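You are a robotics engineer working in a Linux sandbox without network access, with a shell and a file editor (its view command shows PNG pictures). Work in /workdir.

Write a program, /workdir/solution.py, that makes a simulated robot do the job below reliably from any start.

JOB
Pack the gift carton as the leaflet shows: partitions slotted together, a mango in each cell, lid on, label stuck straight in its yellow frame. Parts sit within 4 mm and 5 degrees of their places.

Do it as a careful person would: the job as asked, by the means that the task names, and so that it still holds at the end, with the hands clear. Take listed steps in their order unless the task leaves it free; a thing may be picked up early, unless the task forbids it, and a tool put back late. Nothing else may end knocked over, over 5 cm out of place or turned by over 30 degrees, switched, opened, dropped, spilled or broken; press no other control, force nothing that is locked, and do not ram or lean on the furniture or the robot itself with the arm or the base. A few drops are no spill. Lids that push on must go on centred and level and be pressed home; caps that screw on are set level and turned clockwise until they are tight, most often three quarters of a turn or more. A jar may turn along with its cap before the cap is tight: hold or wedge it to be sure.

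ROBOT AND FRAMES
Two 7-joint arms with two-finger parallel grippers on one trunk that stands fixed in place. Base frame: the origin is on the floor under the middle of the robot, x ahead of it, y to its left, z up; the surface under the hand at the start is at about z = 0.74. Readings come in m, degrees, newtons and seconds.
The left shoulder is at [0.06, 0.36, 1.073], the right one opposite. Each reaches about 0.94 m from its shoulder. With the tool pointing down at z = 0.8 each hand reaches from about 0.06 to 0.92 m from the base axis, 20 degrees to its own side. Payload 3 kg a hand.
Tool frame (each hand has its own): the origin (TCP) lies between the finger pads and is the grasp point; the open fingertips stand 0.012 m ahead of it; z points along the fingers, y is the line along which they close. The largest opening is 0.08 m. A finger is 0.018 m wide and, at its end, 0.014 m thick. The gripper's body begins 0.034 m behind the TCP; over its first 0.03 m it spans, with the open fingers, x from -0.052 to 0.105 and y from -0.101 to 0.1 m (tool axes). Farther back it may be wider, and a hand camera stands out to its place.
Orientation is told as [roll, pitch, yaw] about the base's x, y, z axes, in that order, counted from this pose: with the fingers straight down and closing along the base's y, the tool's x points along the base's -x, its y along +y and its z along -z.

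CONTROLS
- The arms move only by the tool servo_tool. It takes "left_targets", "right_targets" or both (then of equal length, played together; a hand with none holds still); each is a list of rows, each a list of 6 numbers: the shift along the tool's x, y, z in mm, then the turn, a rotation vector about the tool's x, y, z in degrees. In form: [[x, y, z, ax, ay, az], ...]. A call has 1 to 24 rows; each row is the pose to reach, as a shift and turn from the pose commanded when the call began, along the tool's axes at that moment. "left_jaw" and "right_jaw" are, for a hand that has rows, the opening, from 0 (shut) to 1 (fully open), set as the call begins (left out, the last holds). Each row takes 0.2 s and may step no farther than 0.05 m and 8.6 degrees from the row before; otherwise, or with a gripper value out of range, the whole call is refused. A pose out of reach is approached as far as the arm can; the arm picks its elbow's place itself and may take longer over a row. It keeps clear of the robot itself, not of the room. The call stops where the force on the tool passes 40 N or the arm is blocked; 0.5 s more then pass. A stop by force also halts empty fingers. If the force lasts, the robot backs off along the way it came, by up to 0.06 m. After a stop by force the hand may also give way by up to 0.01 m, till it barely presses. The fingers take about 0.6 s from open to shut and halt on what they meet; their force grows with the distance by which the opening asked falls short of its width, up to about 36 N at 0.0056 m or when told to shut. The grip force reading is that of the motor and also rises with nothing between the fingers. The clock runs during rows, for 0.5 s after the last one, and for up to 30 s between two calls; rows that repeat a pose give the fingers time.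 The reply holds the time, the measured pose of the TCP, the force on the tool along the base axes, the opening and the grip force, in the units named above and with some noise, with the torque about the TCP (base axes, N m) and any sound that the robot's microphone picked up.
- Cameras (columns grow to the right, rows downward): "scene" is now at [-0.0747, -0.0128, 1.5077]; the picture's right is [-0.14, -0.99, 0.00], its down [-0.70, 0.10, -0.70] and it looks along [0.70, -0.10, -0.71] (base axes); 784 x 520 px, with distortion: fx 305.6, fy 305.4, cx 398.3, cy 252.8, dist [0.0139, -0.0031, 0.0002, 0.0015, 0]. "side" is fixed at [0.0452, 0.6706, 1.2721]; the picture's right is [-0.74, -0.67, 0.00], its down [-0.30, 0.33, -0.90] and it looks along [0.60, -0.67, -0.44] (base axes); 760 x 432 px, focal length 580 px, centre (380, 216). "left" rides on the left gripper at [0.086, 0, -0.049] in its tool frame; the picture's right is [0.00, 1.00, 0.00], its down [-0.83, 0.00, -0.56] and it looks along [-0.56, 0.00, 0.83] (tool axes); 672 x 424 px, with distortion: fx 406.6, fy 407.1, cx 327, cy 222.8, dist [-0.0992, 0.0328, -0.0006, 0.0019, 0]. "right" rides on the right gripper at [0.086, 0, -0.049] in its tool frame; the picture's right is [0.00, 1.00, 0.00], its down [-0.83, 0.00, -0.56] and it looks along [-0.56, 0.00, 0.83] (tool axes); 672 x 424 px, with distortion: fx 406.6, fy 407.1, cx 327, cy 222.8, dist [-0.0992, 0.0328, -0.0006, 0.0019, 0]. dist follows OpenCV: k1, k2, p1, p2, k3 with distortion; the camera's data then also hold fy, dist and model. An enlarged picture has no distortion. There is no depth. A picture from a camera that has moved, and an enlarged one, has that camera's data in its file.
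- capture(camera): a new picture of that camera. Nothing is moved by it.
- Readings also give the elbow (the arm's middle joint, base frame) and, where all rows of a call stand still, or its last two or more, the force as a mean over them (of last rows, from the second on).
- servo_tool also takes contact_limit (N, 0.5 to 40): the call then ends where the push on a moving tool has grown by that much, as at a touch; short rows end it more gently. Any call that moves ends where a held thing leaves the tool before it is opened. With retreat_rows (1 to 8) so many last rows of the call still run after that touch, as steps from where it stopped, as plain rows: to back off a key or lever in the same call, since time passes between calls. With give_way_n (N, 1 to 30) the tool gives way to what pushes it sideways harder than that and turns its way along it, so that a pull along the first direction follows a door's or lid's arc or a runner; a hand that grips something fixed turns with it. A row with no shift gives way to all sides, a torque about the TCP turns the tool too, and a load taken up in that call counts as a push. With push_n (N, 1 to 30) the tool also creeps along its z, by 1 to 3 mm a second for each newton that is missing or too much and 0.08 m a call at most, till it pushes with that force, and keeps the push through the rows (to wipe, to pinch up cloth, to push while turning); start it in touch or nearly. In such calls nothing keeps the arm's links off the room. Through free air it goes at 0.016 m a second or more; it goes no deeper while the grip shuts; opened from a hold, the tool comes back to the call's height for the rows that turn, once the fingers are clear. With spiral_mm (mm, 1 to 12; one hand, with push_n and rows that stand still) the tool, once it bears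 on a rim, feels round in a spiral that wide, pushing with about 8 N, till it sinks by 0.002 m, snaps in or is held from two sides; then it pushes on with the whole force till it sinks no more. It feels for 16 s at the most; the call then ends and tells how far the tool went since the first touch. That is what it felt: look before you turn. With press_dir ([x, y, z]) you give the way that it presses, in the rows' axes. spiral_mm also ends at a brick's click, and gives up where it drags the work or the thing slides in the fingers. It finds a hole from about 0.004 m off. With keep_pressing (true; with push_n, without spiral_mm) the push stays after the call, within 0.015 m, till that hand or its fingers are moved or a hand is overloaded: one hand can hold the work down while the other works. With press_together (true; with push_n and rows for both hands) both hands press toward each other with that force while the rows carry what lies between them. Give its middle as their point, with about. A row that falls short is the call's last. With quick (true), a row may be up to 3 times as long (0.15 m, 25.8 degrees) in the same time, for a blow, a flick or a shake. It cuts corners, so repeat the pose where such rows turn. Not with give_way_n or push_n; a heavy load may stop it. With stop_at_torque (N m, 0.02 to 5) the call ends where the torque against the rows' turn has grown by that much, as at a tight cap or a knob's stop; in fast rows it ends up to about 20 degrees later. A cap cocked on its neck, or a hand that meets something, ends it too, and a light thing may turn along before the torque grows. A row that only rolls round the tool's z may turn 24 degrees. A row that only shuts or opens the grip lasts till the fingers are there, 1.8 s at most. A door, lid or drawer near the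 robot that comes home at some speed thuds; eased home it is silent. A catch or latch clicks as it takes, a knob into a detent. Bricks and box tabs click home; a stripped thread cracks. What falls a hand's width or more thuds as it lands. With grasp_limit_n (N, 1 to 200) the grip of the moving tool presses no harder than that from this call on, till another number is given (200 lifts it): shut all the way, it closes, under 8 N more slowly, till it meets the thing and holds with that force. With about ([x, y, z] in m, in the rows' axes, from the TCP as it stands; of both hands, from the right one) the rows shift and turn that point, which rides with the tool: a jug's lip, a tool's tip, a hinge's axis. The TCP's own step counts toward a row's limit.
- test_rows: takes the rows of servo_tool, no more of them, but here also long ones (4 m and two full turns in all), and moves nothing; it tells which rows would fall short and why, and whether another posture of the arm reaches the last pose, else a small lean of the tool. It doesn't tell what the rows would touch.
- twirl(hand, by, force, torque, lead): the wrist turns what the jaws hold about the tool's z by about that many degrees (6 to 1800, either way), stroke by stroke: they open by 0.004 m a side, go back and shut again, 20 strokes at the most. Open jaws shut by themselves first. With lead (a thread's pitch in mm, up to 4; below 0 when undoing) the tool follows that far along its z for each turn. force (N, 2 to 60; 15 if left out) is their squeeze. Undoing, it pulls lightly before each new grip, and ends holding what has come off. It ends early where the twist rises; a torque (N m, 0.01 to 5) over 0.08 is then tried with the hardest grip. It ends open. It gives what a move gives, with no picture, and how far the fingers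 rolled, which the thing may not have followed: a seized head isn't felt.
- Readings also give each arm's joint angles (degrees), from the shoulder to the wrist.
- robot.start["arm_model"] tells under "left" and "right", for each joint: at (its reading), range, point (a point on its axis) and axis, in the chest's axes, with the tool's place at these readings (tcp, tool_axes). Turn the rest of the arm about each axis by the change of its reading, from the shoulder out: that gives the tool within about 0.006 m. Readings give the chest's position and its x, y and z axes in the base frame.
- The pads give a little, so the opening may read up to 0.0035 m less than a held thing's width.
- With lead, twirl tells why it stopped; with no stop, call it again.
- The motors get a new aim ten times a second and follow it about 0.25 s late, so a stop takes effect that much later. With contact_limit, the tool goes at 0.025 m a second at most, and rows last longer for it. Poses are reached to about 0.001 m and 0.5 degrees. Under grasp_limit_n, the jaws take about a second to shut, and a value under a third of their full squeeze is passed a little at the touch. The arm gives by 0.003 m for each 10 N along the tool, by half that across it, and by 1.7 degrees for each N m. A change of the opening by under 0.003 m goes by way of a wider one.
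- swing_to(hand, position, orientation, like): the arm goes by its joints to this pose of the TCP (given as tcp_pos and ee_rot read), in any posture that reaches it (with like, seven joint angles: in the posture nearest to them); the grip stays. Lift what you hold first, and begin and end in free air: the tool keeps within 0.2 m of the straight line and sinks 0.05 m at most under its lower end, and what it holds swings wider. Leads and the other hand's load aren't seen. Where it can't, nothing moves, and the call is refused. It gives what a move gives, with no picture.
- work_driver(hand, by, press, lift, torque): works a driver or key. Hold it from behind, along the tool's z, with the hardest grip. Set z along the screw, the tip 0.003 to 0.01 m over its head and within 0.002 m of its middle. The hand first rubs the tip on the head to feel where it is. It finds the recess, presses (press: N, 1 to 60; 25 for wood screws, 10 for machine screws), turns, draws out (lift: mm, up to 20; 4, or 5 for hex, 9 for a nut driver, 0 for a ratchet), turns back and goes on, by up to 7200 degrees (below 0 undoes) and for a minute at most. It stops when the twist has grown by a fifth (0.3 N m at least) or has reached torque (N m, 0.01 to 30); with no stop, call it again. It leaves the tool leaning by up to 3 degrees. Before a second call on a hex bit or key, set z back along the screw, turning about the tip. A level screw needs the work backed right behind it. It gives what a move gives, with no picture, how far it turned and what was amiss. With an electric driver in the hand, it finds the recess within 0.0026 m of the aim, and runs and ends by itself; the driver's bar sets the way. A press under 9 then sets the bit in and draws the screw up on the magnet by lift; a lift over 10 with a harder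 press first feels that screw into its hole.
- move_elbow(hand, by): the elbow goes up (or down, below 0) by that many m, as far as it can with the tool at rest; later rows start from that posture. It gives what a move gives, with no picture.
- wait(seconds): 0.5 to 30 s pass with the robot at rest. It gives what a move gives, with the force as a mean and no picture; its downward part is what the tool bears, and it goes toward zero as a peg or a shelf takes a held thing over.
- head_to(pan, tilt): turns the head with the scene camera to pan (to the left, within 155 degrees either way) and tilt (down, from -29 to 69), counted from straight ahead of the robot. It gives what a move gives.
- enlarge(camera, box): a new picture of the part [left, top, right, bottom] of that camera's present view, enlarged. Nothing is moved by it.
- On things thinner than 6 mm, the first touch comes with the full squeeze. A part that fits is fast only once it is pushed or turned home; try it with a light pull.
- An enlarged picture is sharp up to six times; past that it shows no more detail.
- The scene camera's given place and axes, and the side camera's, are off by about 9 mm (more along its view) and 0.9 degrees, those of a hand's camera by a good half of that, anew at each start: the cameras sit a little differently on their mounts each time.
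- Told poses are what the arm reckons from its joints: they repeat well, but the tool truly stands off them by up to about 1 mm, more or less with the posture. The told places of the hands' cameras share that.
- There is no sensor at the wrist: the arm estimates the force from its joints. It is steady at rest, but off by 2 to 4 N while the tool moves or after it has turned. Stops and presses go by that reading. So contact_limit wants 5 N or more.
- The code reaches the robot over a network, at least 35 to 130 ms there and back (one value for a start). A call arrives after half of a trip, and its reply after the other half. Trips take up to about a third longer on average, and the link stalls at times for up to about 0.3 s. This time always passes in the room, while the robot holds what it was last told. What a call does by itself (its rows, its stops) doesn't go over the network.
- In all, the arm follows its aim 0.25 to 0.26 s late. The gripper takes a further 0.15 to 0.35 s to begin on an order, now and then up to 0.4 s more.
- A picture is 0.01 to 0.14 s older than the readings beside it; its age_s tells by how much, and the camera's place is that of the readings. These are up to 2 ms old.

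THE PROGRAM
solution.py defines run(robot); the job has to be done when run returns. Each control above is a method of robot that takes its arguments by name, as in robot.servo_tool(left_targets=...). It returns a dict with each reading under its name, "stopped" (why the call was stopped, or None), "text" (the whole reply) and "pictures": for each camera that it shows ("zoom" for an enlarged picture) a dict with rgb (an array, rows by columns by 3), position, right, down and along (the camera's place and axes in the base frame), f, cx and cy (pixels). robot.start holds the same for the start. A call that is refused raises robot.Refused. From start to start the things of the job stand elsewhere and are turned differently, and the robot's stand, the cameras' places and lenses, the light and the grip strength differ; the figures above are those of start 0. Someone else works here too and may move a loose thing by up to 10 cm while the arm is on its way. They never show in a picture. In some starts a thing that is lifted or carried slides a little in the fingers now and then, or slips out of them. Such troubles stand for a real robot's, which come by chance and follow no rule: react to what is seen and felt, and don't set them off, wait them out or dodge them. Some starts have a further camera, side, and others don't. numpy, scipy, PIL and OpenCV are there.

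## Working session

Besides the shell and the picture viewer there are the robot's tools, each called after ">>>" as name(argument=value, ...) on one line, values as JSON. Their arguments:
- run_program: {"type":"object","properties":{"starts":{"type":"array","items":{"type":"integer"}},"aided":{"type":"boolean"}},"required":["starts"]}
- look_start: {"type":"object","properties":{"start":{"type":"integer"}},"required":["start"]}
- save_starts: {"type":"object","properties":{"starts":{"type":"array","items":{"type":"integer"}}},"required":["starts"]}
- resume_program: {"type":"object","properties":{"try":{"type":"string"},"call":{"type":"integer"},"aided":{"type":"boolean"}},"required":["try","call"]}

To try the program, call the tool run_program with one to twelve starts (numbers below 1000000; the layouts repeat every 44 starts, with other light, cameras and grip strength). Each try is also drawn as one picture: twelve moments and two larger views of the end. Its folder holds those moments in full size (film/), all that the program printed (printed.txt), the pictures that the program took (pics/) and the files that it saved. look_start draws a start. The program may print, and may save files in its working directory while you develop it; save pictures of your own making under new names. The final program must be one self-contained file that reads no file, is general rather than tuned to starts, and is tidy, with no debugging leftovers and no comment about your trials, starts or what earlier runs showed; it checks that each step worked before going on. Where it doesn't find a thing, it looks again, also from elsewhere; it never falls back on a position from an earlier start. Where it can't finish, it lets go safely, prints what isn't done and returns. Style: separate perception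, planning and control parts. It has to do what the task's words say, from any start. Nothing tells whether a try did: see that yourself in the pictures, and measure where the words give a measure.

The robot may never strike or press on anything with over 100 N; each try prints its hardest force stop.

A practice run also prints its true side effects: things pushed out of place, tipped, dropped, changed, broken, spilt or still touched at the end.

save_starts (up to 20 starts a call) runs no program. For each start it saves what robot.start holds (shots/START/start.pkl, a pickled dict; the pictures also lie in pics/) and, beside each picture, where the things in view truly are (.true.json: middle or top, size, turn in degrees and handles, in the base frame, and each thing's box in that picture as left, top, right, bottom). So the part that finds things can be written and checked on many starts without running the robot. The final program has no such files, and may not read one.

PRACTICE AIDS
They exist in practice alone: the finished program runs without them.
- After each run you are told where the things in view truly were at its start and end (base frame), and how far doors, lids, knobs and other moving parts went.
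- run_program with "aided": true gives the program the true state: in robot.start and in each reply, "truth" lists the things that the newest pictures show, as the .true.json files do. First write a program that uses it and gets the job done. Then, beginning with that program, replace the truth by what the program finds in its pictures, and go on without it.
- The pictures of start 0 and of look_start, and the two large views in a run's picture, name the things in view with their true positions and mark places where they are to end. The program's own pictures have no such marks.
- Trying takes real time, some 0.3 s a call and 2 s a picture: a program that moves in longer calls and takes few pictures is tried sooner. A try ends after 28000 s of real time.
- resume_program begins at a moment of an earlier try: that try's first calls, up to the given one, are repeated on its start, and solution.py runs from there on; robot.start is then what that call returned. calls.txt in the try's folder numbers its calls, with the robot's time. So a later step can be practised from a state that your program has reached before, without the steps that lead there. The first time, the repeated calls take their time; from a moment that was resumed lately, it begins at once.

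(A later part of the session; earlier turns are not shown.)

```bash
cd /workdir && ls && cat build.sh && wc -l src/*.py && cat src/a_head.py src/b_vision.py
```

```text
build.sh
dev
last.sh
mont.py
pics
runs
shots
solution.py
src
start0
#!/bin/bash
# usage: build.sh            -> final;  build.sh dev [extra.py] -> with logging
cd /workdir; cat src/*.py > solution.py
if [ "$1" = dev ]; then cat dev/log.py $2 >> solution.py; fi
python -c "import ast;ast.parse(open('solution.py').read())" && wc -l solution.py
  116 src/a_head.py
  239 src/b_vision.py
  111 src/c_mango.py
   65 src/d_partition.py
   39 src/e_lid.py
  216 src/g_plan.py
  453 src/h_control.py
 1239 total
"""Packs the gift carton: partitions, six mangoes, lid, label.

The file has four parts: the measures of the things, perception (pictures in, poses out),
planning (poses in, tool poses out) and control (the only part that talks to the robot).
Lengths are in metres and angles in degrees unless a name says otherwise.
"""
import copy
import itertools
import math
from typing import NamedTuple

import cv2
import numpy as np
from scipy import ndimage
from scipy.optimize import least_squares
from scipy.spatial.transform import Rotation

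# ======================================================================================
# Measures of the things and of the robot
# ======================================================================================

TABLE_Z = 0.740
BOARD_Z = 0.748

CARTON_SIZE = (0.252, 0.237)    # outer rim; x runs along the two-slot partition
RIM_Z = 0.810
FLOOR_Z = 0.752
CELLS = [(x, y) for x in (0.083, 0.0, -0.083) for y in (-0.058, 0.058)]

TWO_SLOT, ONE_SLOT = 0.244, 0.229    # lengths of the partitions
PARTITION_HEIGHT = 0.052
PARTITION_THICKNESS = 0.003
SLOT_OFFSET = 0.0415            # of each slot from the middle of the two-slot partition

MANGO_SIZE = (0.098, 0.055)
MANGO_RISE = 0.025              # of its middle over what it lies on
MANGO_CENTROID = 0.003          # from its middle toward the stem

LID_SIZE = (0.261, 0.246)       # x runs from the frame to the handle, y along the handle
LID_DEPTH = 0.029
CLOSED_Z = 0.813                # the lid's top when it is home
HANDLE_RISE = 0.016             # of the grip on the handle over the lid's top
FRAME_SIZE = (0.0588, 0.0848)   # middle of the yellow line
FRAME_OFFSET = -0.066           # along the lid's x

LABEL_SIZE = (0.044, 0.070)     # x points to the red band, y to the overhanging tab
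LABEL_Z = 0.8085                # on its stand

FINGERTIP = 0.012               # ahead of the TCP
FULL_OPENING = 0.08
CAMERA_IN_TOOL = np.array([0.086, 0.0, -0.049])
SHOULDERS = {"left": np.array([0.06, 0.36, 1.073]), "right": np.array([0.06, -0.36, 1.073])}

X, Y, UP = np.eye(3)
RED, GREEN, BLUE = range(3)


def turn(vector):
    """Rotation matrix for a rotation vector in degrees."""
    return Rotation.from_rotvec(np.array(vector, float), degrees=True).as_matrix()


def wrap(angle, period=360.0):
    return (angle + period / 2) % period - period / 2


def unit(vector):
    return vector / np.linalg.norm(vector, axis=-1, keepdims=True)


def at_height(point, z):
    return np.array([point[0], point[1], z])


def apart(first, second):
    """Horizontal distance between two points."""
    return math.hypot(first[0] - second[0], first[1] - second[1])


class Pose(NamedTuple):
    """A place and its axes (columns)."""
    at: np.ndarray
    axes: np.ndarray

    @classmethod
    def level(cls, at, yaw=0.0):
        return cls(np.array(at, float), turn(UP * yaw))

    @property
    def yaw(self):
        return math.degrees(math.atan2(self.axes[1, 0], self.axes[0, 0]))

    @property
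    def tilt(self):
        return math.degrees(math.acos(min(1.0, abs(self.axes[2, 2]))))

    def point(self, local):
        return self.at + np.asarray(local, float) @ self.axes.T

    def local(self, point):
        return (np.asarray(point, float) - self.at) @ self.axes

    def then(self, other):
        return Pose(self.point(other.at), self.axes @ other.axes)

    def inverse(self):
        return Pose(self.local(np.zeros(3)), self.axes.T)

    def shifted(self, offset):
        return Pose(self.at + offset, self.axes)

    def nudged(self, change, pivot=np.zeros(3)):
        """Moved by change[:3] (mm) and turned by change[3:] (degrees) about pivot, all in its own frame."""
        axes = turn(change[3:])
        return self.then(Pose(np.asarray(change[:3], float) / 1000 + pivot - axes @ pivot, axes))


# ======================================================================================
# Perception: pictures, edges and rectangles
# ======================================================================================

class View:
    """A picture and its camera; mount (mm, degrees) corrects the camera's told place."""

    def __init__(self, picture, mount=np.zeros(6)):
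        self.rgb = np.asarray(picture["rgb"], np.float32)
        left, _, right = np.linalg.svd(
            np.array([picture["right"], picture["down"], picture["along"]], float).T)
        self.told = Pose(np.array(picture["position"], float), left @ right)
        self.camera = self.told.nudged(mount)
        self.focal = np.array([picture["f"], picture.get("fy", picture["f"])], float)
        self.centre = np.array([picture["cx"], picture["cy"]], float)
        self.distortion = np.array(picture.get("dist", np.zeros(5)), float)

    def mounted(self, mount):
        other = copy.copy(self)
        other.camera = self.told.nudged(mount)
        return other

    def project(self, points):
        """Pixels of base-frame points; those far outside the view land off the picture."""
        local = self.camera.local(points)
        x, y = np.moveaxis(np.clip(local[..., :2] / np.maximum(local[..., 2:], 1e-4), -1.2, 1.2), -1, 0)
        k1, k2, p1, p2, k3 = self.distortion
        r2 = x * x + y * y
        radial = 1 + r2 * (k1 + r2 * (k2 + r2 * k3))
        bent = np.stack([x * radial + 2 * p1 * x * y + p2 * (r2 + 2 * x * x),
                         y * radial + 2 * p2 * x * y + p1 * (r2 + 2 * y * y)], -1)
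        return bent * self.focal + self.centre

    def on_level(self, point, z):
        """Where the line of sight through a point meets the height z."""
        sight = point - self.camera.at
        return self.camera.at + sight * (z - self.camera.at[2]) / sight[2]

    def overhead(self, image, pose, half, cell):
        """The image redrawn on the pose's xy plane (rows along x); unseen cells are NaN."""
        xs, ys = (cell * np.arange(-round(h / cell), round(h / cell) + 1) for h in half)
        grid = np.stack([*np.meshgrid(xs, ys, indexing="ij"), np.zeros((len(xs), len(ys)))], -1)
        return sample(image, self.project(pose.point(grid)))

    @property
    def red(self):
        """Card and paper are much redder than the green print and the dark board."""
        return np.ascontiguousarray(self.rgb[..., RED])


def sample(image, pixels):
    pixels = pixels.astype(np.float32)
    return cv2.remap(image, pixels[..., 0], pixels[..., 1], cv2.INTER_LINEAR,
                     borderMode=cv2.BORDER_CONSTANT, borderValue=(math.nan,) * 3)


class Outline(NamedTuple):
    """Points on a thing's straight edges, in its own frame.

    With no line_width the edges are steps, brighter inside than outside; else they are
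    the middles of bright lines of that width.
    """
    points: np.ndarray
    along: np.ndarray
    outward: np.ndarray
    line_width: float = 0.0
    channel: int = RED

    @classmethod
    def of(cls, edges, spacing, line_width=0.0, channel=RED):
        """From (start, end, outward) triples."""
        rows = []
        for start, end, outward in np.array(edges, float):
            count = max(3, round(np.linalg.norm(end - start) / spacing))
            rows += [(start + (end - start) * share, unit(end - start), outward)
                     for share in np.linspace(0, 1, count + 2)[1:-1]]
        return cls(*np.moveaxis(np.array(rows), 1, 0), line_width, channel)

    @classmethod
    def rectangle(cls, size, spacing, line_width=0.0, middle=(0.0, 0.0, 0.0)):
        half = np.array([*size, 0.0]) / 2
        return cls.of([(middle + (out - side) * half, middle + (out + side) * half, out)
                       for out, side in ((X, Y), (-X, Y), (Y, X), (-Y, X))], spacing, line_width)

    def only(self, keep):
        return self._replace(points=self.points[keep], along=self.along[keep], outward=self.outward[keep])


def trace_edges(view, outline, pose, reach):
    """Looks for the outline within reach pixels of where the pose puts it.

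    Returns the pixels found, the edges' normals there, and masks of the points that are
    in the picture and of those at which an edge shows.
    """
    pixels = view.project(pose.point(outline.points))
    along = unit(view.project(pose.point(outline.points + 0.0005 * outline.along)) - pixels + 1e-9)
    normals = along[:, ::-1] * [1, -1]
    per_mm = np.sum((view.project(pose.point(outline.points + 0.001 * outline.outward)) - pixels) * normals, 1)
    normals *= np.where(per_mm < 0, -1, 1)[:, None]
    blur = max(1.0, 400 * outline.line_width * np.median(np.abs(per_mm)))
    steps = np.arange(-2 * round(reach + 3 * blur), 2 * round(reach + 3 * blur) + 1) / 2
    strip = pixels[:, None] + normals[:, None] * steps[:, None]
    image = np.ascontiguousarray(view.rgb[..., outline.channel])
    profile = np.mean([sample(image, strip + k * along[:, None]) for k in (-2, -1, 0, 1, 2)], 0)
    in_view = np.isfinite(profile).all(1)
    profile = np.nan_to_num(profile)
    order = 2 if outline.line_width else 1
    response = -ndimage.gaussian_filter1d(profile, 2 * blur, order=order, mode="nearest") * (2 * blur) ** order
    best = np.argmax(response * np.clip(1.5 - np.abs(steps) / reach, 0, 1) * (np.abs(steps) <= reach), 1)
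    best = np.clip(best, 1, len(steps) - 2)
    before, peak, after = (response[np.arange(len(best)), best + k] for k in (-1, 0, 1))
    shows = in_view & (peak >= np.maximum(before, after)) & (peak > 0.6 + 0.03 * profile.mean(1))
    offsets = steps[best] + 0.25 * (after - before) / np.maximum(2 * peak - before - after, 1e-6)
    return pixels + normals * offsets[:, None], normals, in_view, shows


def fit_edges(arrange, spread, reaches=(8, 4, 2)):
    """Finds the change of parameters that best lays outlines on the edges in pictures.

    arrange(change) lists (view, outline, pose) triples; spread is each parameter's prior
    uncertainty, 0 for a fixed one. Returns the change and, for each triple, the share of
    its visible points that lie on an edge.
    """
    spread = np.array(spread, float)
    free = spread > 0

    def expand(values):
        change = np.zeros(len(spread))
        change[free] = values[:-1]
        return change

    def misses(values, traces):
        # The last value is how far blur makes bright things swell, in pixels.
        return [np.sum((view.project(pose.point(outline.points)) - found) * normals, 1)[shows]
                + (0.0 if outline.line_width else values[-1])
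                for (view, outline, pose), (found, normals, _, shows) in zip(arrange(expand(values)), traces)]

    def costs(values, traces, scale):
        miss = np.concatenate(misses(values, traces)) / scale
        return np.r_[np.sign(miss) * np.sqrt(np.log1p(miss ** 2)), values / np.r_[spread[free], 0.15]]

    values = np.zeros(free.sum() + 1)
    for reach in reaches:
        traces = [trace_edges(*triple, reach) for triple in arrange(expand(values))]
        values = least_squares(costs, values, args=(traces, reach / 4), max_nfev=20).x
    support = [np.sum(np.abs(miss) < 1.0) / max(trace[2].sum(), len(trace[2]) / 3)
               for miss, trace in zip(misses(values, traces), traces)]
    return expand(values), support


def fit_pose(views, outline, pose, spread, reaches=(8, 4, 2)):
    """The pose refined on the views, and its support in the worst of them."""
    change, support = fit_edges(lambda change: [(view, outline, pose.nudged(change)) for view in views],
                                spread, reaches)
    return pose.nudged(change), min(support)


def find_rectangle(view, image, size, near, radius, yaws, cell, contrast, thin=0.0):
    """Searches the level of near, within radius, for a rectangle brighter than its surround.

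    thin (0 to 1) is how much it counts that the border is also brighter than the inside.
    Returns the best pose and a score from 0 to 1.
    """
    half = np.round(np.array(size) / 2 / cell).astype(int)
    span = radius + math.hypot(*size) / 2
    blur = max(0.6, 0.35 * cell * view.focal[0] / np.linalg.norm(near - view.camera.at))
    top = view.overhead(cv2.GaussianBlur(image, (0, 0), blur), Pose.level(near), (span, span), cell)
    middle = len(top) // 2
    steps = np.arange(len(top)) - middle
    within = np.hypot(*np.meshgrid(steps, steps)) * cell <= radius
    best = (0.0, Pose.level(near))
    for yaw in yaws:
        turned = cv2.warpAffine(top, cv2.getRotationMatrix2D((middle, middle), -yaw, 1), top.shape,
                                borderValue=math.nan)
        score = np.zeros_like(turned)
        for axis, side in itertools.product((0, 1), (1, -1)):
            outer, inner = (ndimage.uniform_filter1d(np.nan_to_num(turned - np.roll(turned, shift, axis)),
                                                     5, 1 - axis) / contrast for shift in (-2 * side, 2 * side))
            edge = (1 - thin) * np.clip(outer, 0, 1) + thin * np.clip(np.minimum(outer, inner), 0, 1)
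            edge = ndimage.maximum_filter1d(edge, 3, axis)
            edge = ndimage.uniform_filter1d(edge, 2 * half[1 - axis] + 1, 1 - axis)
            score += np.roll(np.sqrt(np.maximum(edge, 0)), -side * half[axis], axis) / 4
        score = cv2.blur(score, (3, 3)) ** 2 * within
        row, column = np.unravel_index(np.argmax(score), score.shape)
        if score[row, column] > best[0]:
            place = Pose.level(near, yaw).point([(row - middle) * cell, (column - middle) * cell, 0])
            best = (float(score[row, column]), Pose.level(place, yaw))
    return best[1], best[0]


# ======================================================================================
# Perception: the things
# ======================================================================================

RIM = Outline.rectangle(CARTON_SIZE, 0.006)
FRAME = Outline.rectangle(FRAME_SIZE, 0.003, 0.002, FRAME_OFFSET * X)
LABEL = Outline.rectangle(LABEL_SIZE, 0.002)
LABEL_CLEAR_OF_STAND = LABEL.only((LABEL.points[:, 1] > 0.014) | (LABEL.outward[:, 0] > 0))
ON_LEVEL = (10, 10, 0, 0, 0, 5)     # spread of a pose that can only slide and turn on its level


def find_carton(view, near, radius=0.15, calibrated=True):
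    """Pose of the rim's middle, or None."""
    fits = []
    for error in (0.0,) if calibrated else (0.0, -0.007, 0.007, -0.014, 0.014):
        rough, _ = find_rectangle(view, np.log(view.red + 10), np.subtract(CARTON_SIZE, 0.003),
                                  at_height(near, RIM_Z + error), radius, np.arange(-45, 45, 1.5), 0.002, 0.25, 0.7)
        fits.append(fit_pose([view], RIM, rough, ON_LEVEL if calibrated else (10, 10, 8, 1, 1, 5)))
        if fits[-1][1] > 0.9:
            break
    pose, support = max(fits, key=lambda fit: fit[1])
    return pose if support > 0.7 else None


def recheck_carton(view, carton):
    """Follows the carton from where it was last seen; None if it is not in this view."""
    pose, support = fit_pose([view], RIM, carton, ON_LEVEL)
    return pose if support > 0.65 else find_carton(view, carton.at)


def calibrate_mount(views):
    """The hand camera's true mount, from (view, rough carton pose) pairs taken at several yaws."""
    start = Pose.level(at_height(np.mean([pose.at for _, pose in views], 0), RIM_Z), views[0][1].yaw)
    seen = [view.project(pose.point(RIM.points)) for view, pose in views]
    spread = np.r_[[6] * 3, [0.8] * 3, ON_LEVEL]

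    def arrange(change):
        return [(view.mounted(change[:6]), RIM, start.nudged(change[6:])) for view, _ in views]

    def costs(scaled):
        return np.concatenate([scaled] + [(view.project(pose.point(RIM.points)) - pixels)[::10].ravel()
                                          for (view, _, pose), pixels in zip(arrange(scaled * spread), seen)])

    rough = least_squares(costs, np.zeros(12)).x * spread
    change, support = fit_edges(lambda change: arrange(rough + change), spread, (4, 2, 2))
    change += rough
    return (change[:6], start.nudged(change[6:])) if min(support) > 0.6 else None
```

```bash
cd /workdir && cat src/h_control.py
```

```text
# ======================================================================================
# Control
# ======================================================================================

class Trouble(Exception):
    """Something did not go as planned; the step may be tried again."""


def require(condition, trouble):
    if not condition:
        raise Trouble(trouble)
    return condition


class Hand:
    """One arm with its gripper and camera."""

    def __init__(self, robot, side):
        self.robot, self.side = robot, side
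        self.mount = np.zeros(6)
        self.taken_at = None        # tool pose at which the thing in the fingers was gripped
        self.least_width = 0.0
        self.read(robot.start)

    def read(self, reply):
        angles = Rotation.from_euler("xyz", reply[self.side + "_ee_rot"], degrees=True)
        self.tool = Pose(np.array(reply[self.side + "_tcp_pos"], float), angles.as_matrix() @ POINTING_DOWN)
        self.width = reply[self.side + "_gripper_width"]

    def servo(self, poses, opening=None, **limits):
        """One call of the servo; returns why it was stopped, if it was."""
        changes = [self.tool.inverse().then(pose) for pose in poses]
        limits[self.side + "_targets"] = [
            [*(change.at * 1000).tolist(), *Rotation.from_matrix(change.axes).as_rotvec(degrees=True).tolist()]
            for change in changes]
        if opening is not None:
            limits[self.side + "_jaw"] = min(1.0, opening / FULL_OPENING)
        reply = self.robot.servo_tool(**limits)
        self.read(reply)
        if self.taken_at is not None and self.width < self.least_width:
            self.taken_at = None
            raise Trouble("it slipped out of the fingers")
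        return reply["stopped"]

    def follow(self, poses, opening=None, **limits):
        """Runs through the poses; returns why it was stopped, if it was."""
        poses = [*poses, poses[-1]]
        while poses:
            count = len(poses) if len(poses) <= 22 else 20
            stopped = self.servo(poses[:count], opening, **limits)
            if stopped:
                return stopped
            poses = poses[count:]
        return None

    def trace(self, poses, opening=None):
        stopped = self.follow(poses, opening)
        require(not stopped, f"the {self.side} arm was stopped: {stopped}")

    def go(self, goal, step=0.04, opening=None):
        self.trace(straight_path(self.side, self.tool, goal, step), opening)

    def settle(self, goal):
        """Goes to the goal and takes out what is left of the error."""
        self.go(goal, 0.02)
        self.go(goal)
        require(np.linalg.norm(self.tool.at - goal.at) < 0.003, f"the {self.side} arm fell short")

    def rise(self, z=TRAVEL_Z, step=0.04):
        if self.tool.at[2] < z - 0.005:
            self.go(self.tool.shifted(UP * (z - self.tool.at[2])), step)

    def travel(self, goal, opening=None):
        """Goes to the goal, over the top of the work."""
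        if apart(self.tool.at, goal.at) > 0.02:
            self.rise()
        if goal.at[2] < TRAVEL_Z:
            self.go(goal.shifted(UP * (TRAVEL_Z - goal.at[2])), opening=opening)
        self.go(goal, opening=opening)

    def feel(self, goal, force):
        """Goes slowly toward the goal until it touches something; returns the distance left."""
        self.follow(straight_path(self.side, self.tool, goal, 0.005), contact_limit=force)
        return np.linalg.norm(self.tool.at - goal.at)

    def take(self, grip, force, widths):
        """Comes down on the grip from just above and shuts the fingers on a thing of such a width."""
        self.go(grip.shifted(UP * 0.045))
        require(self.feel(grip, 8) < 0.003, "the fingers met something on their way down")
        self.go(grip)
        self.shut(force, widths)

    def shut(self, force, widths):
        self.servo([self.tool], 0.0, grasp_limit_n=force)
        require(widths[0] < self.width < widths[1], "the fingers did not close on it")
        self.taken_at, self.least_width = self.tool, widths[0]

    def release(self, by):
        self.taken_at = None
        self.servo([self.tool], self.width + by)

    def set_down(self, place):
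        """Lowers what it holds until it rests, about at this tool pose, and lets go."""
        self.travel(place.shifted(UP * 0.05))
        self.settle(place.shifted(UP * 0.03))
        self.feel(place.shifted(-UP * 0.002), 6)
        self.release(0.016)
        self.rise()

    def view(self):
        return View(self.robot.capture(camera=self.side)["pictures"][self.side], self.mount)

    def look(self, target, yaw=0.0, distance=0.33):
        self.travel(viewpoint(self.side, target, yaw, distance))
        return self.view()

    def park(self):
        if np.linalg.norm(self.tool.at - parking(self.side).at) > 0.02:
            self.travel(parking(self.side))


class Packer:
    """The job, step by step. A step that is tried again first looks how far it got."""

    def __init__(self, robot):
        self.robot = robot
        self.hands = {side: Hand(robot, side) for side in SHOULDERS}
        self.carton = None
        self.mangoes = []

    def run(self):
        steps = [
            ("finding the carton", self.get_bearings, 3),
            ("the two-slot partition", lambda: self.fit_partition(None), 6),
            ("the far cross partition", lambda: self.fit_partition(SLOT_OFFSET), 6),
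            ("the near cross partition", lambda: self.fit_partition(-SLOT_OFFSET), 6),
            ("a mango in each cell", self.pack_mangoes, 12),
            ("the lid", self.close_lid, 6),
            ("the label", self.stick_label, 4),
        ]
        while steps and self.persist(*steps[0]):
            steps.pop(0)
        for hand in self.hands.values():
            self.attempt("clearing the hands", hand.park)
        print("Not done: " + ", ".join(name for name, _, _ in steps) if steps else "The carton is packed.")

    def attempt(self, name, action):
        try:
            action()
            return True
        except (Trouble, self.robot.Refused) as trouble:
            print(f"{name}: {trouble}")
            return False

    def persist(self, name, step, tries):
        for self.setbacks in range(tries):
            if self.attempt(name, step):
                return True
            self.mangoes = []
            for hand in self.hands.values():
                self.let_go(hand)
        return False

    def let_go(self, hand):
        """Puts what the hand holds back where it came from and lifts the hand clear."""
        if hand.taken_at is not None:
            self.attempt("putting it back", lambda: hand.set_down(hand.taken_at))
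        if hand.tool.at[2] < TRAVEL_Z - 0.02 or hand.taken_at is not None:
            self.attempt("letting go", lambda: hand.release(0.012))
            self.attempt("lifting the hand", hand.rise)

    def use(self, side):
        """The hand of that side, once the other is out of its way."""
        for hand in self.hands.values():
            if hand.side != side:
                hand.park()
        return self.hands[side]

    def search(self, name, find, near, distance=0.38):
        """What find(view, spot) first finds, looking at near and then all over the table."""
        for spot in search_spots(near):
            found = find(self.use(nearer_side(spot + Y * 0.05)).look(spot, 0, distance), spot)
            if found:
                return found
        raise Trouble(f"{name} is nowhere to be seen")

    # ---- the carton ----

    def get_bearings(self):
        """Finds the carton and, on its rim, how each camera sits on its hand."""
        self.carton = self.search("the carton", lambda view, spot: find_carton(view, spot, 0.2, calibrated=False),
                                  np.array([0.63, 0.0, RIM_Z]), 0.42)
        for side in ("right", "left"):
            hand, views = self.use(side), []
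            hand.mount = np.zeros(6)
            for yaw, aside, distance in ((50, 0, 0.35), (0, 0.1, 0.38), (0, -0.1, 0.38), (-45, 0, 0.36), (-90, 0, 0.33)):
                view = hand.look(self.carton.at + Y * aside, yaw * OUTWARD[side], distance)
                views.append((view, find_carton(view, self.carton.at, 0.05, calibrated=False)))
            views = [(view, carton) for view, carton in views if carton]
            require(len(views) >= 4, "the carton's rim does not show well")
            hand.mount, self.carton = require(calibrate_mount(views), "the views of the carton disagree")

    def look_at_carton(self, hand, yaw=None):
        """Brings the carton's pose up to date and returns the view that showed it."""
        yaw = -90 * OUTWARD[hand.side] if yaw is None else yaw
        for distance, aside in ((0.33, 0), (0.42, 0), (0.42, -40 * np.sign(yaw or 1))):
            view = hand.look(self.carton.at, self.carton.yaw + yaw + aside, distance)
            carton = recheck_carton(view, self.carton)
            if carton:
                moved, self.carton = apart(carton.at, self.carton.at), carton
                if moved < 0.02:
                    return view
        raise Trouble("the carton does not show where it was")

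    # ---- the partitions ----

    def fit_partition(self, offset):
        """Slots in the two-slot partition (offset None) or the cross one at that offset."""
        length = TWO_SLOT if offset is None else ONE_SLOT
        reaches = stretch("left", partition_grip(partition_seat(self.carton, offset, "left"), length)) < REACH - 0.01
        side = "left" if reaches else "right"
        if self.setbacks and self.partition_is_in(self.use(side), offset, length):
            return
        hand, held = self.take_partition(side, length)
        corner = locate_corner(hand.view(), hand.tool.then(held), length, sideways=3)
        corner = corner and hand.tool.inverse().then(corner)
        hand.rise(step=0.015)
        self.look_at_carton(hand, 0 if offset is None else None)
        seat = partition_seat(self.carton, offset, hand.side)
        entry = [pose.then(held.inverse()) for pose in partition_entry(seat, length)]
        hand.travel(entry[0].shifted(UP * 0.02))
        hand.settle(entry[0])
        if corner and self.setbacks < 2:
            now = locate_corner(hand.view(), hand.tool.then(corner), length)
            require(not now or np.linalg.norm(now.at - hand.tool.point(corner.at)) < 0.0015, "it slid in the fingers")
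        hand.trace(entry[1:])
        require(hand.feel(seat.nudged([0.5, 0, -4, 0, 0, 0]).then(held.inverse()), 6) < 0.011, "it did not go down")
        hand.release(0.012)
        require(self.partition_is_in(hand, offset, length), "it does not stand in its place")

    def take_partition(self, side, length):
        """Grips a partition of that length; returns the hand and the partition's pose in it."""
        rack = self.carton.point([0, 0.2, -0.02])
        hand = self.use(side)
        for spot in (rack, rack + Y * 0.06, rack - X * 0.06):
            found = [pose for pose, its_length in find_partitions(hand.look(spot), spot, 0.09, self.carton.yaw)
                     if its_length == length and not beside_carton(self.carton, pose.at, 0.01)]
            if found:
                break
        else:
            raise Trouble("no such partition stands in the rack")
        partition = min(found, key=lambda pose: apart(pose.at, self.carton.at))
        hand.travel(partition_grip(partition, length).shifted(UP * 0.06), opening=0.018)
        partition = require(refine_partition(hand.view(), partition, length), "the partition is not where it was")
        hand.take(partition_grip(partition, length), 200, (0.001, 0.005))
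        x, _, z = hand.tool.local(partition.at)
        return hand, Pose(np.array([x, 0, z]), np.diag([1.0, -1.0, -1.0]))

    def partition_is_in(self, hand, offset, length):
        view = self.look_at_carton(hand, -45 * OUTWARD[hand.side])
        return stands_at(view, partition_seat(self.carton, offset, hand.side), length)

    # ---- the mangoes ----

    def pack_mangoes(self):
        hand = self.use("left")
        for _ in range(3 * len(CELLS)):
            view = self.look_at_carton(hand)
            empty = [cell for cell in CELLS if not holds_mango(view, cell_pose(self.carton, cell))]
            astride = covers_walls(view, wall_tops(self.carton))
            if astride is not None:
                self.mangoes = find_mangoes(view, astride, 0.05, RIM_Z + 0.015) + self.mangoes
            if not empty:
                return
            hand = self.pack_mango(empty)
        raise Trouble("cells stay empty")

    def pack_mango(self, empty):
        """Brings one more mango into a cell; returns the hand that did it."""
        def sides_for(cell):
            return [side for side in SHOULDERS if stretch(side, mango_release(side, self.carton, cell)) <= REACH]

        def loose_mangoes(view, spot):
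            return [mango for mango in find_mangoes(view, spot, 0.22) if not beside_carton(self.carton, mango.at, 0.01)]

        self.mangoes = self.mangoes or self.search("a mango", loose_mangoes, self.carton.point([0, 0.33, -0.04]))
        cell = min(empty, key=lambda cell: "left" in sides_for(cell))
        side = require(sides_for(cell), "a cell is out of reach")[0]
        self.mangoes.sort(key=lambda mango: (mango.at[2] < RIM_Z, apart(mango.at, SHOULDERS[side])))
        mango = self.mangoes.pop(self.setbacks // 2 % len(self.mangoes))
        if stretch(side, tool_at(mango.at + UP * MANGO_GRIP_RISE)) > REACH + 0.005:
            mango = self.bring_nearer(mango)
        hand = self.use(side)
        mango = self.take_mango(hand, mango)
        stem = hand.taken_at.axes[:, 0] @ mango.axes[:, 0] * -OUTWARD[side]
        self.look_at_carton(hand)
        release = mango_release(side, self.carton, cell, stem > 0)
        hand.travel(release.shifted(UP * 0.04))
        require(hand.feel(release, 8) < 0.003, "the mango met something over its cell")
        hand.go(release)
        hand.release(0.008)
        return hand

    def bring_nearer(self, mango):
        """Lays a mango where either hand can take it upright; returns its new pose."""
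        hand = self.use(nearer_side(mango.at))
        spots = handover_spots(self.carton)
        view = hand.look(spots[0].at + Y * 0.04, -90 * OUTWARD[hand.side])
        spot = require(next((spot for spot in spots if is_bare(view, spot, (0.045, 0.06))), None), "no room for it")
        self.take_mango(hand, mango)
        middle = spot.at + UP * MANGO_RISE
        hand.set_down(tool_at(middle + UP * MANGO_GRIP_RISE, spot.yaw - 90 * OUTWARD[hand.side]))
        return Pose.level(middle, spot.yaw - 90)

    def take_mango(self, hand, rough):
        """Measures the mango from two places, grips it gently and lifts it; returns the pose it had."""
        def outline_from(tool, rough, opening=None):
            hand.travel(leaned(hand.side, tool, rough.at), opening)
            view = hand.view()
            near = min(find_mangoes(view, rough.at, 0.05, rough.at[2]), default=None,
                       key=lambda mango: apart(mango.at, rough.at))
            return view, require(near and outline_mango(view, near), "the mango is not where it was")

        aside = tool_at(rough.at, facing_yaw(hand.side, rough)).nudged([20, 70, -190, 0, 0, 0])
        first_view, first = outline_from(aside, rough, 0.068)
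        above = tool_at(first.at, yaw_and_lean(hand.side, mango_grip(hand.side, first, self.carton))[0])
        view, mango = outline_from(above.nudged([8, 0, -170, 0, 0, 0]), first)
        crossing, miss = cross_sights([first_view, view], [first.at, mango.at])
        height = crossing[2] - 0.003        # an outline seen askew lies a little high
        require(miss < 0.005 and TABLE_Z + 0.01 < height < RIM_Z + 0.04, "the mango has moved")
        lying = min(TABLE_Z + MANGO_RISE, BOARD_Z + MANGO_RISE, key=lambda z: abs(z - height))
        mango = mango._replace(at=view.on_level(mango.at, lying if height < lying + 0.008 else height))
        hand.take(mango_grip(hand.side, mango, self.carton), 10, (0.04, 0.064))
        hand.rise(step=0.02)
        return mango

    # ---- the lid ----

    def close_lid(self):
        def lid_at_any_height(view, spot):
            lids = (find_lid(view, spot, 0.22, z) for z in (BOARD_Z + LID_DEPTH, CLOSED_Z, RIM_Z + LID_DEPTH))
            return next(filter(None, lids), None)

        lid = self.search("the lid", lid_at_any_height, self.carton.point([-0.05, -0.33, -0.03]))
        hand = self.use("right" if lid.at[1] < self.carton.at[1] + 0.2 else "left")
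        if beside_carton(self.carton, lid.at, 0.05):
            if not self.lid_is_home(hand):
                held = self.take_lid(hand, lid)
                hand.set_down(Pose.level(at_height(self.carton.point([-0.07, -0.3, 0]), BOARD_Z + LID_DEPTH),
                                         self.carton.yaw).then(held.inverse()))
                raise Trouble("it lay askew on the carton")
            return
        self.look_at_carton(hand)
        held = self.take_lid(hand, lid)
        before = locate_held_lid(hand.view(), hand.tool.then(held))
        before = before and hand.tool.inverse().then(before)
        hand.rise(step=0.02)
        seat = lid_seat(self.carton)
        hand.travel(lid_entry(seat)[0].then(held.inverse()).shifted(UP * 0.02))
        now = before and locate_held_lid(hand.view(), hand.tool.then(before))
        if now:
            slide = hand.tool.then(before).inverse().then(now)
            if np.linalg.norm(slide.at) > 0.004 or slide.tilt > 2:
                held = held.then(slide)
        entry = [pose.then(held.inverse()) for pose in lid_entry(seat)]
        hand.settle(entry[0])
        require(not hand.follow(entry[1:], contact_limit=15), "it caught on the rim")
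        require(hand.feel(seat.nudged([-0.6, 0.6, -6, 0, 0, 0]).then(held.inverse()), 10) < 0.011, "it did not go down")
        hand.release(0.025)
        require(self.lid_is_home(hand), "it is not home")

    def take_lid(self, hand, lid):
        """Grips the handle; returns the lid's pose in the hand."""
        for _ in range(3):
            above = lid_grip(hand.side, lid, self.carton).nudged([10, 0, -100, 0, 0, 0])
            hand.travel(above, opening=0.04)
            view, last = hand.view(), lid
            lid = require(refine_lid(view, last) or find_lid(view, last.at, 0.15, last.at[2]), "the lid is not where it was")
            if apart(lid.at, last.at) < 0.01:
                break
        grip = lid_grip(hand.side, lid, self.carton)
        hand.take(grip, 200, (0.008, 0.02))
        held = grip.inverse().then(lid)
        return held.shifted(grip.local(hand.tool.at) * [-1, 0, -1])

    def lid_is_home(self, hand):
        seat = lid_seat(self.carton)
        view = hand.look(seat.point(FRAME_OFFSET * X), seat.yaw, 0.2)
        lid = refine_lid(view, seat) or find_lid(view, seat.at, 0.15, CLOSED_Z)
        self.lid = require(lid, "the lid does not show on the carton")
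        return abs(lid.at[2] - CLOSED_Z) < 0.004 and lid.tilt < 1.5 and abs(wrap(lid.yaw - seat.yaw)) < 45

    # ---- the label ----

    def stick_label(self):
        hand = self.use("right")
        place, label = self.look_at_frame(hand)
        if not label:
            skew = self.take_label(hand)
            self.lay_label(hand, place, skew)
            place, label = self.look_at_frame(hand)
            require(label, "it does not lie on the lid")
        for press in label_presses(label):
            hand.travel(press.shifted(UP * 0.008), opening=0.0) if hand.width > 0.005 else hand.go(press.shifted(UP * 0.008))
            hand.feel(press.shifted(-UP * 0.004), 6)
            hand.go(press.shifted(UP * 0.008))
        place, label = self.look_at_frame(hand)
        off = place.inverse().then(require(label, "it does not lie on the lid"))
        print(f"The label is {1000 * apart(off.at, np.zeros(3)):.1f} mm and {abs(off.yaw):.1f} degrees off its place.")
        require(apart(off.at, np.zeros(3)) < 0.004 and abs(off.yaw) < 5, "it is not straight in its frame")

    def look_at_frame(self, hand):
        """The label's place on the lid, and the label if it lies there."""
        view = hand.look(self.lid.point(FRAME_OFFSET * X), self.lid.yaw, 0.2)
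        level = Pose.level(at_height(self.lid.at, CLOSED_Z), self.lid.yaw)
        lid, support = fit_pose([view], FRAME, level, ON_LEVEL, (12, 6, 3, 2))
        self.lid = lid if support > 0.5 else require(find_lid(view, level.at, 0.15, CLOSED_Z), "the frame does not show")
        place = Pose.level(at_height(self.lid.point(FRAME_OFFSET * X), CLOSED_Z), self.lid.yaw)
        return place, find_label(view, place.at, 0.04, CLOSED_Z + 0.0005, LABEL)

    def take_label(self, hand):
        """Lifts the label's tab, pinches it and peels the label off; returns the tool's skew."""
        def on_stand(view, spot, radius=0.15):
            return find_label(view, spot, radius, LABEL_Z, LABEL_CLEAR_OF_STAND)

        label = self.search("the label", on_stand, self.carton.point([0.12, -0.3, 0]), 0.3)
        self.use(hand.side)
        label = require(on_stand(hand.look(label.at, label.yaw, 0.2), label.at, 0.05), "the label is not where it was")
        skew = label_skew(hand.side, label)
        scoop = label_scoop(label, skew, 0.052)
        hand.travel(scoop[0].shifted(UP * 0.06), opening=0.052)
        hand.settle(scoop[0])
        hand.trace(scoop[1:])
        for opening in (0.04, 0.03, 0.02, 0.01, 0.0):
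            hand.follow([label_pinch(label, skew, opening)] * 2, opening, grasp_limit_n=15)
        hand.go(hand.tool.shifted(label.axes @ [0, -0.02, 0.05]), 0.005)
        hand.rise(TRAVEL_Z + 0.02)
        return skew

    def lay_label(self, hand, place, skew):
        path = label_roll_on(place, skew)
        hand.go(path[0].shifted(UP * 0.06))
        hand.settle(path[0].shifted(UP * 0.006))
        hand.trace(path)
        for opening in (0.004, 0.008, 0.016, 0.024, 0.034):
            hand.trace([label_release(place, skew, opening)] * 2, opening)
        hand.go(hand.tool.shifted(UP * 0.03), 0.005)


def run(robot):
    Packer(robot).run()
```

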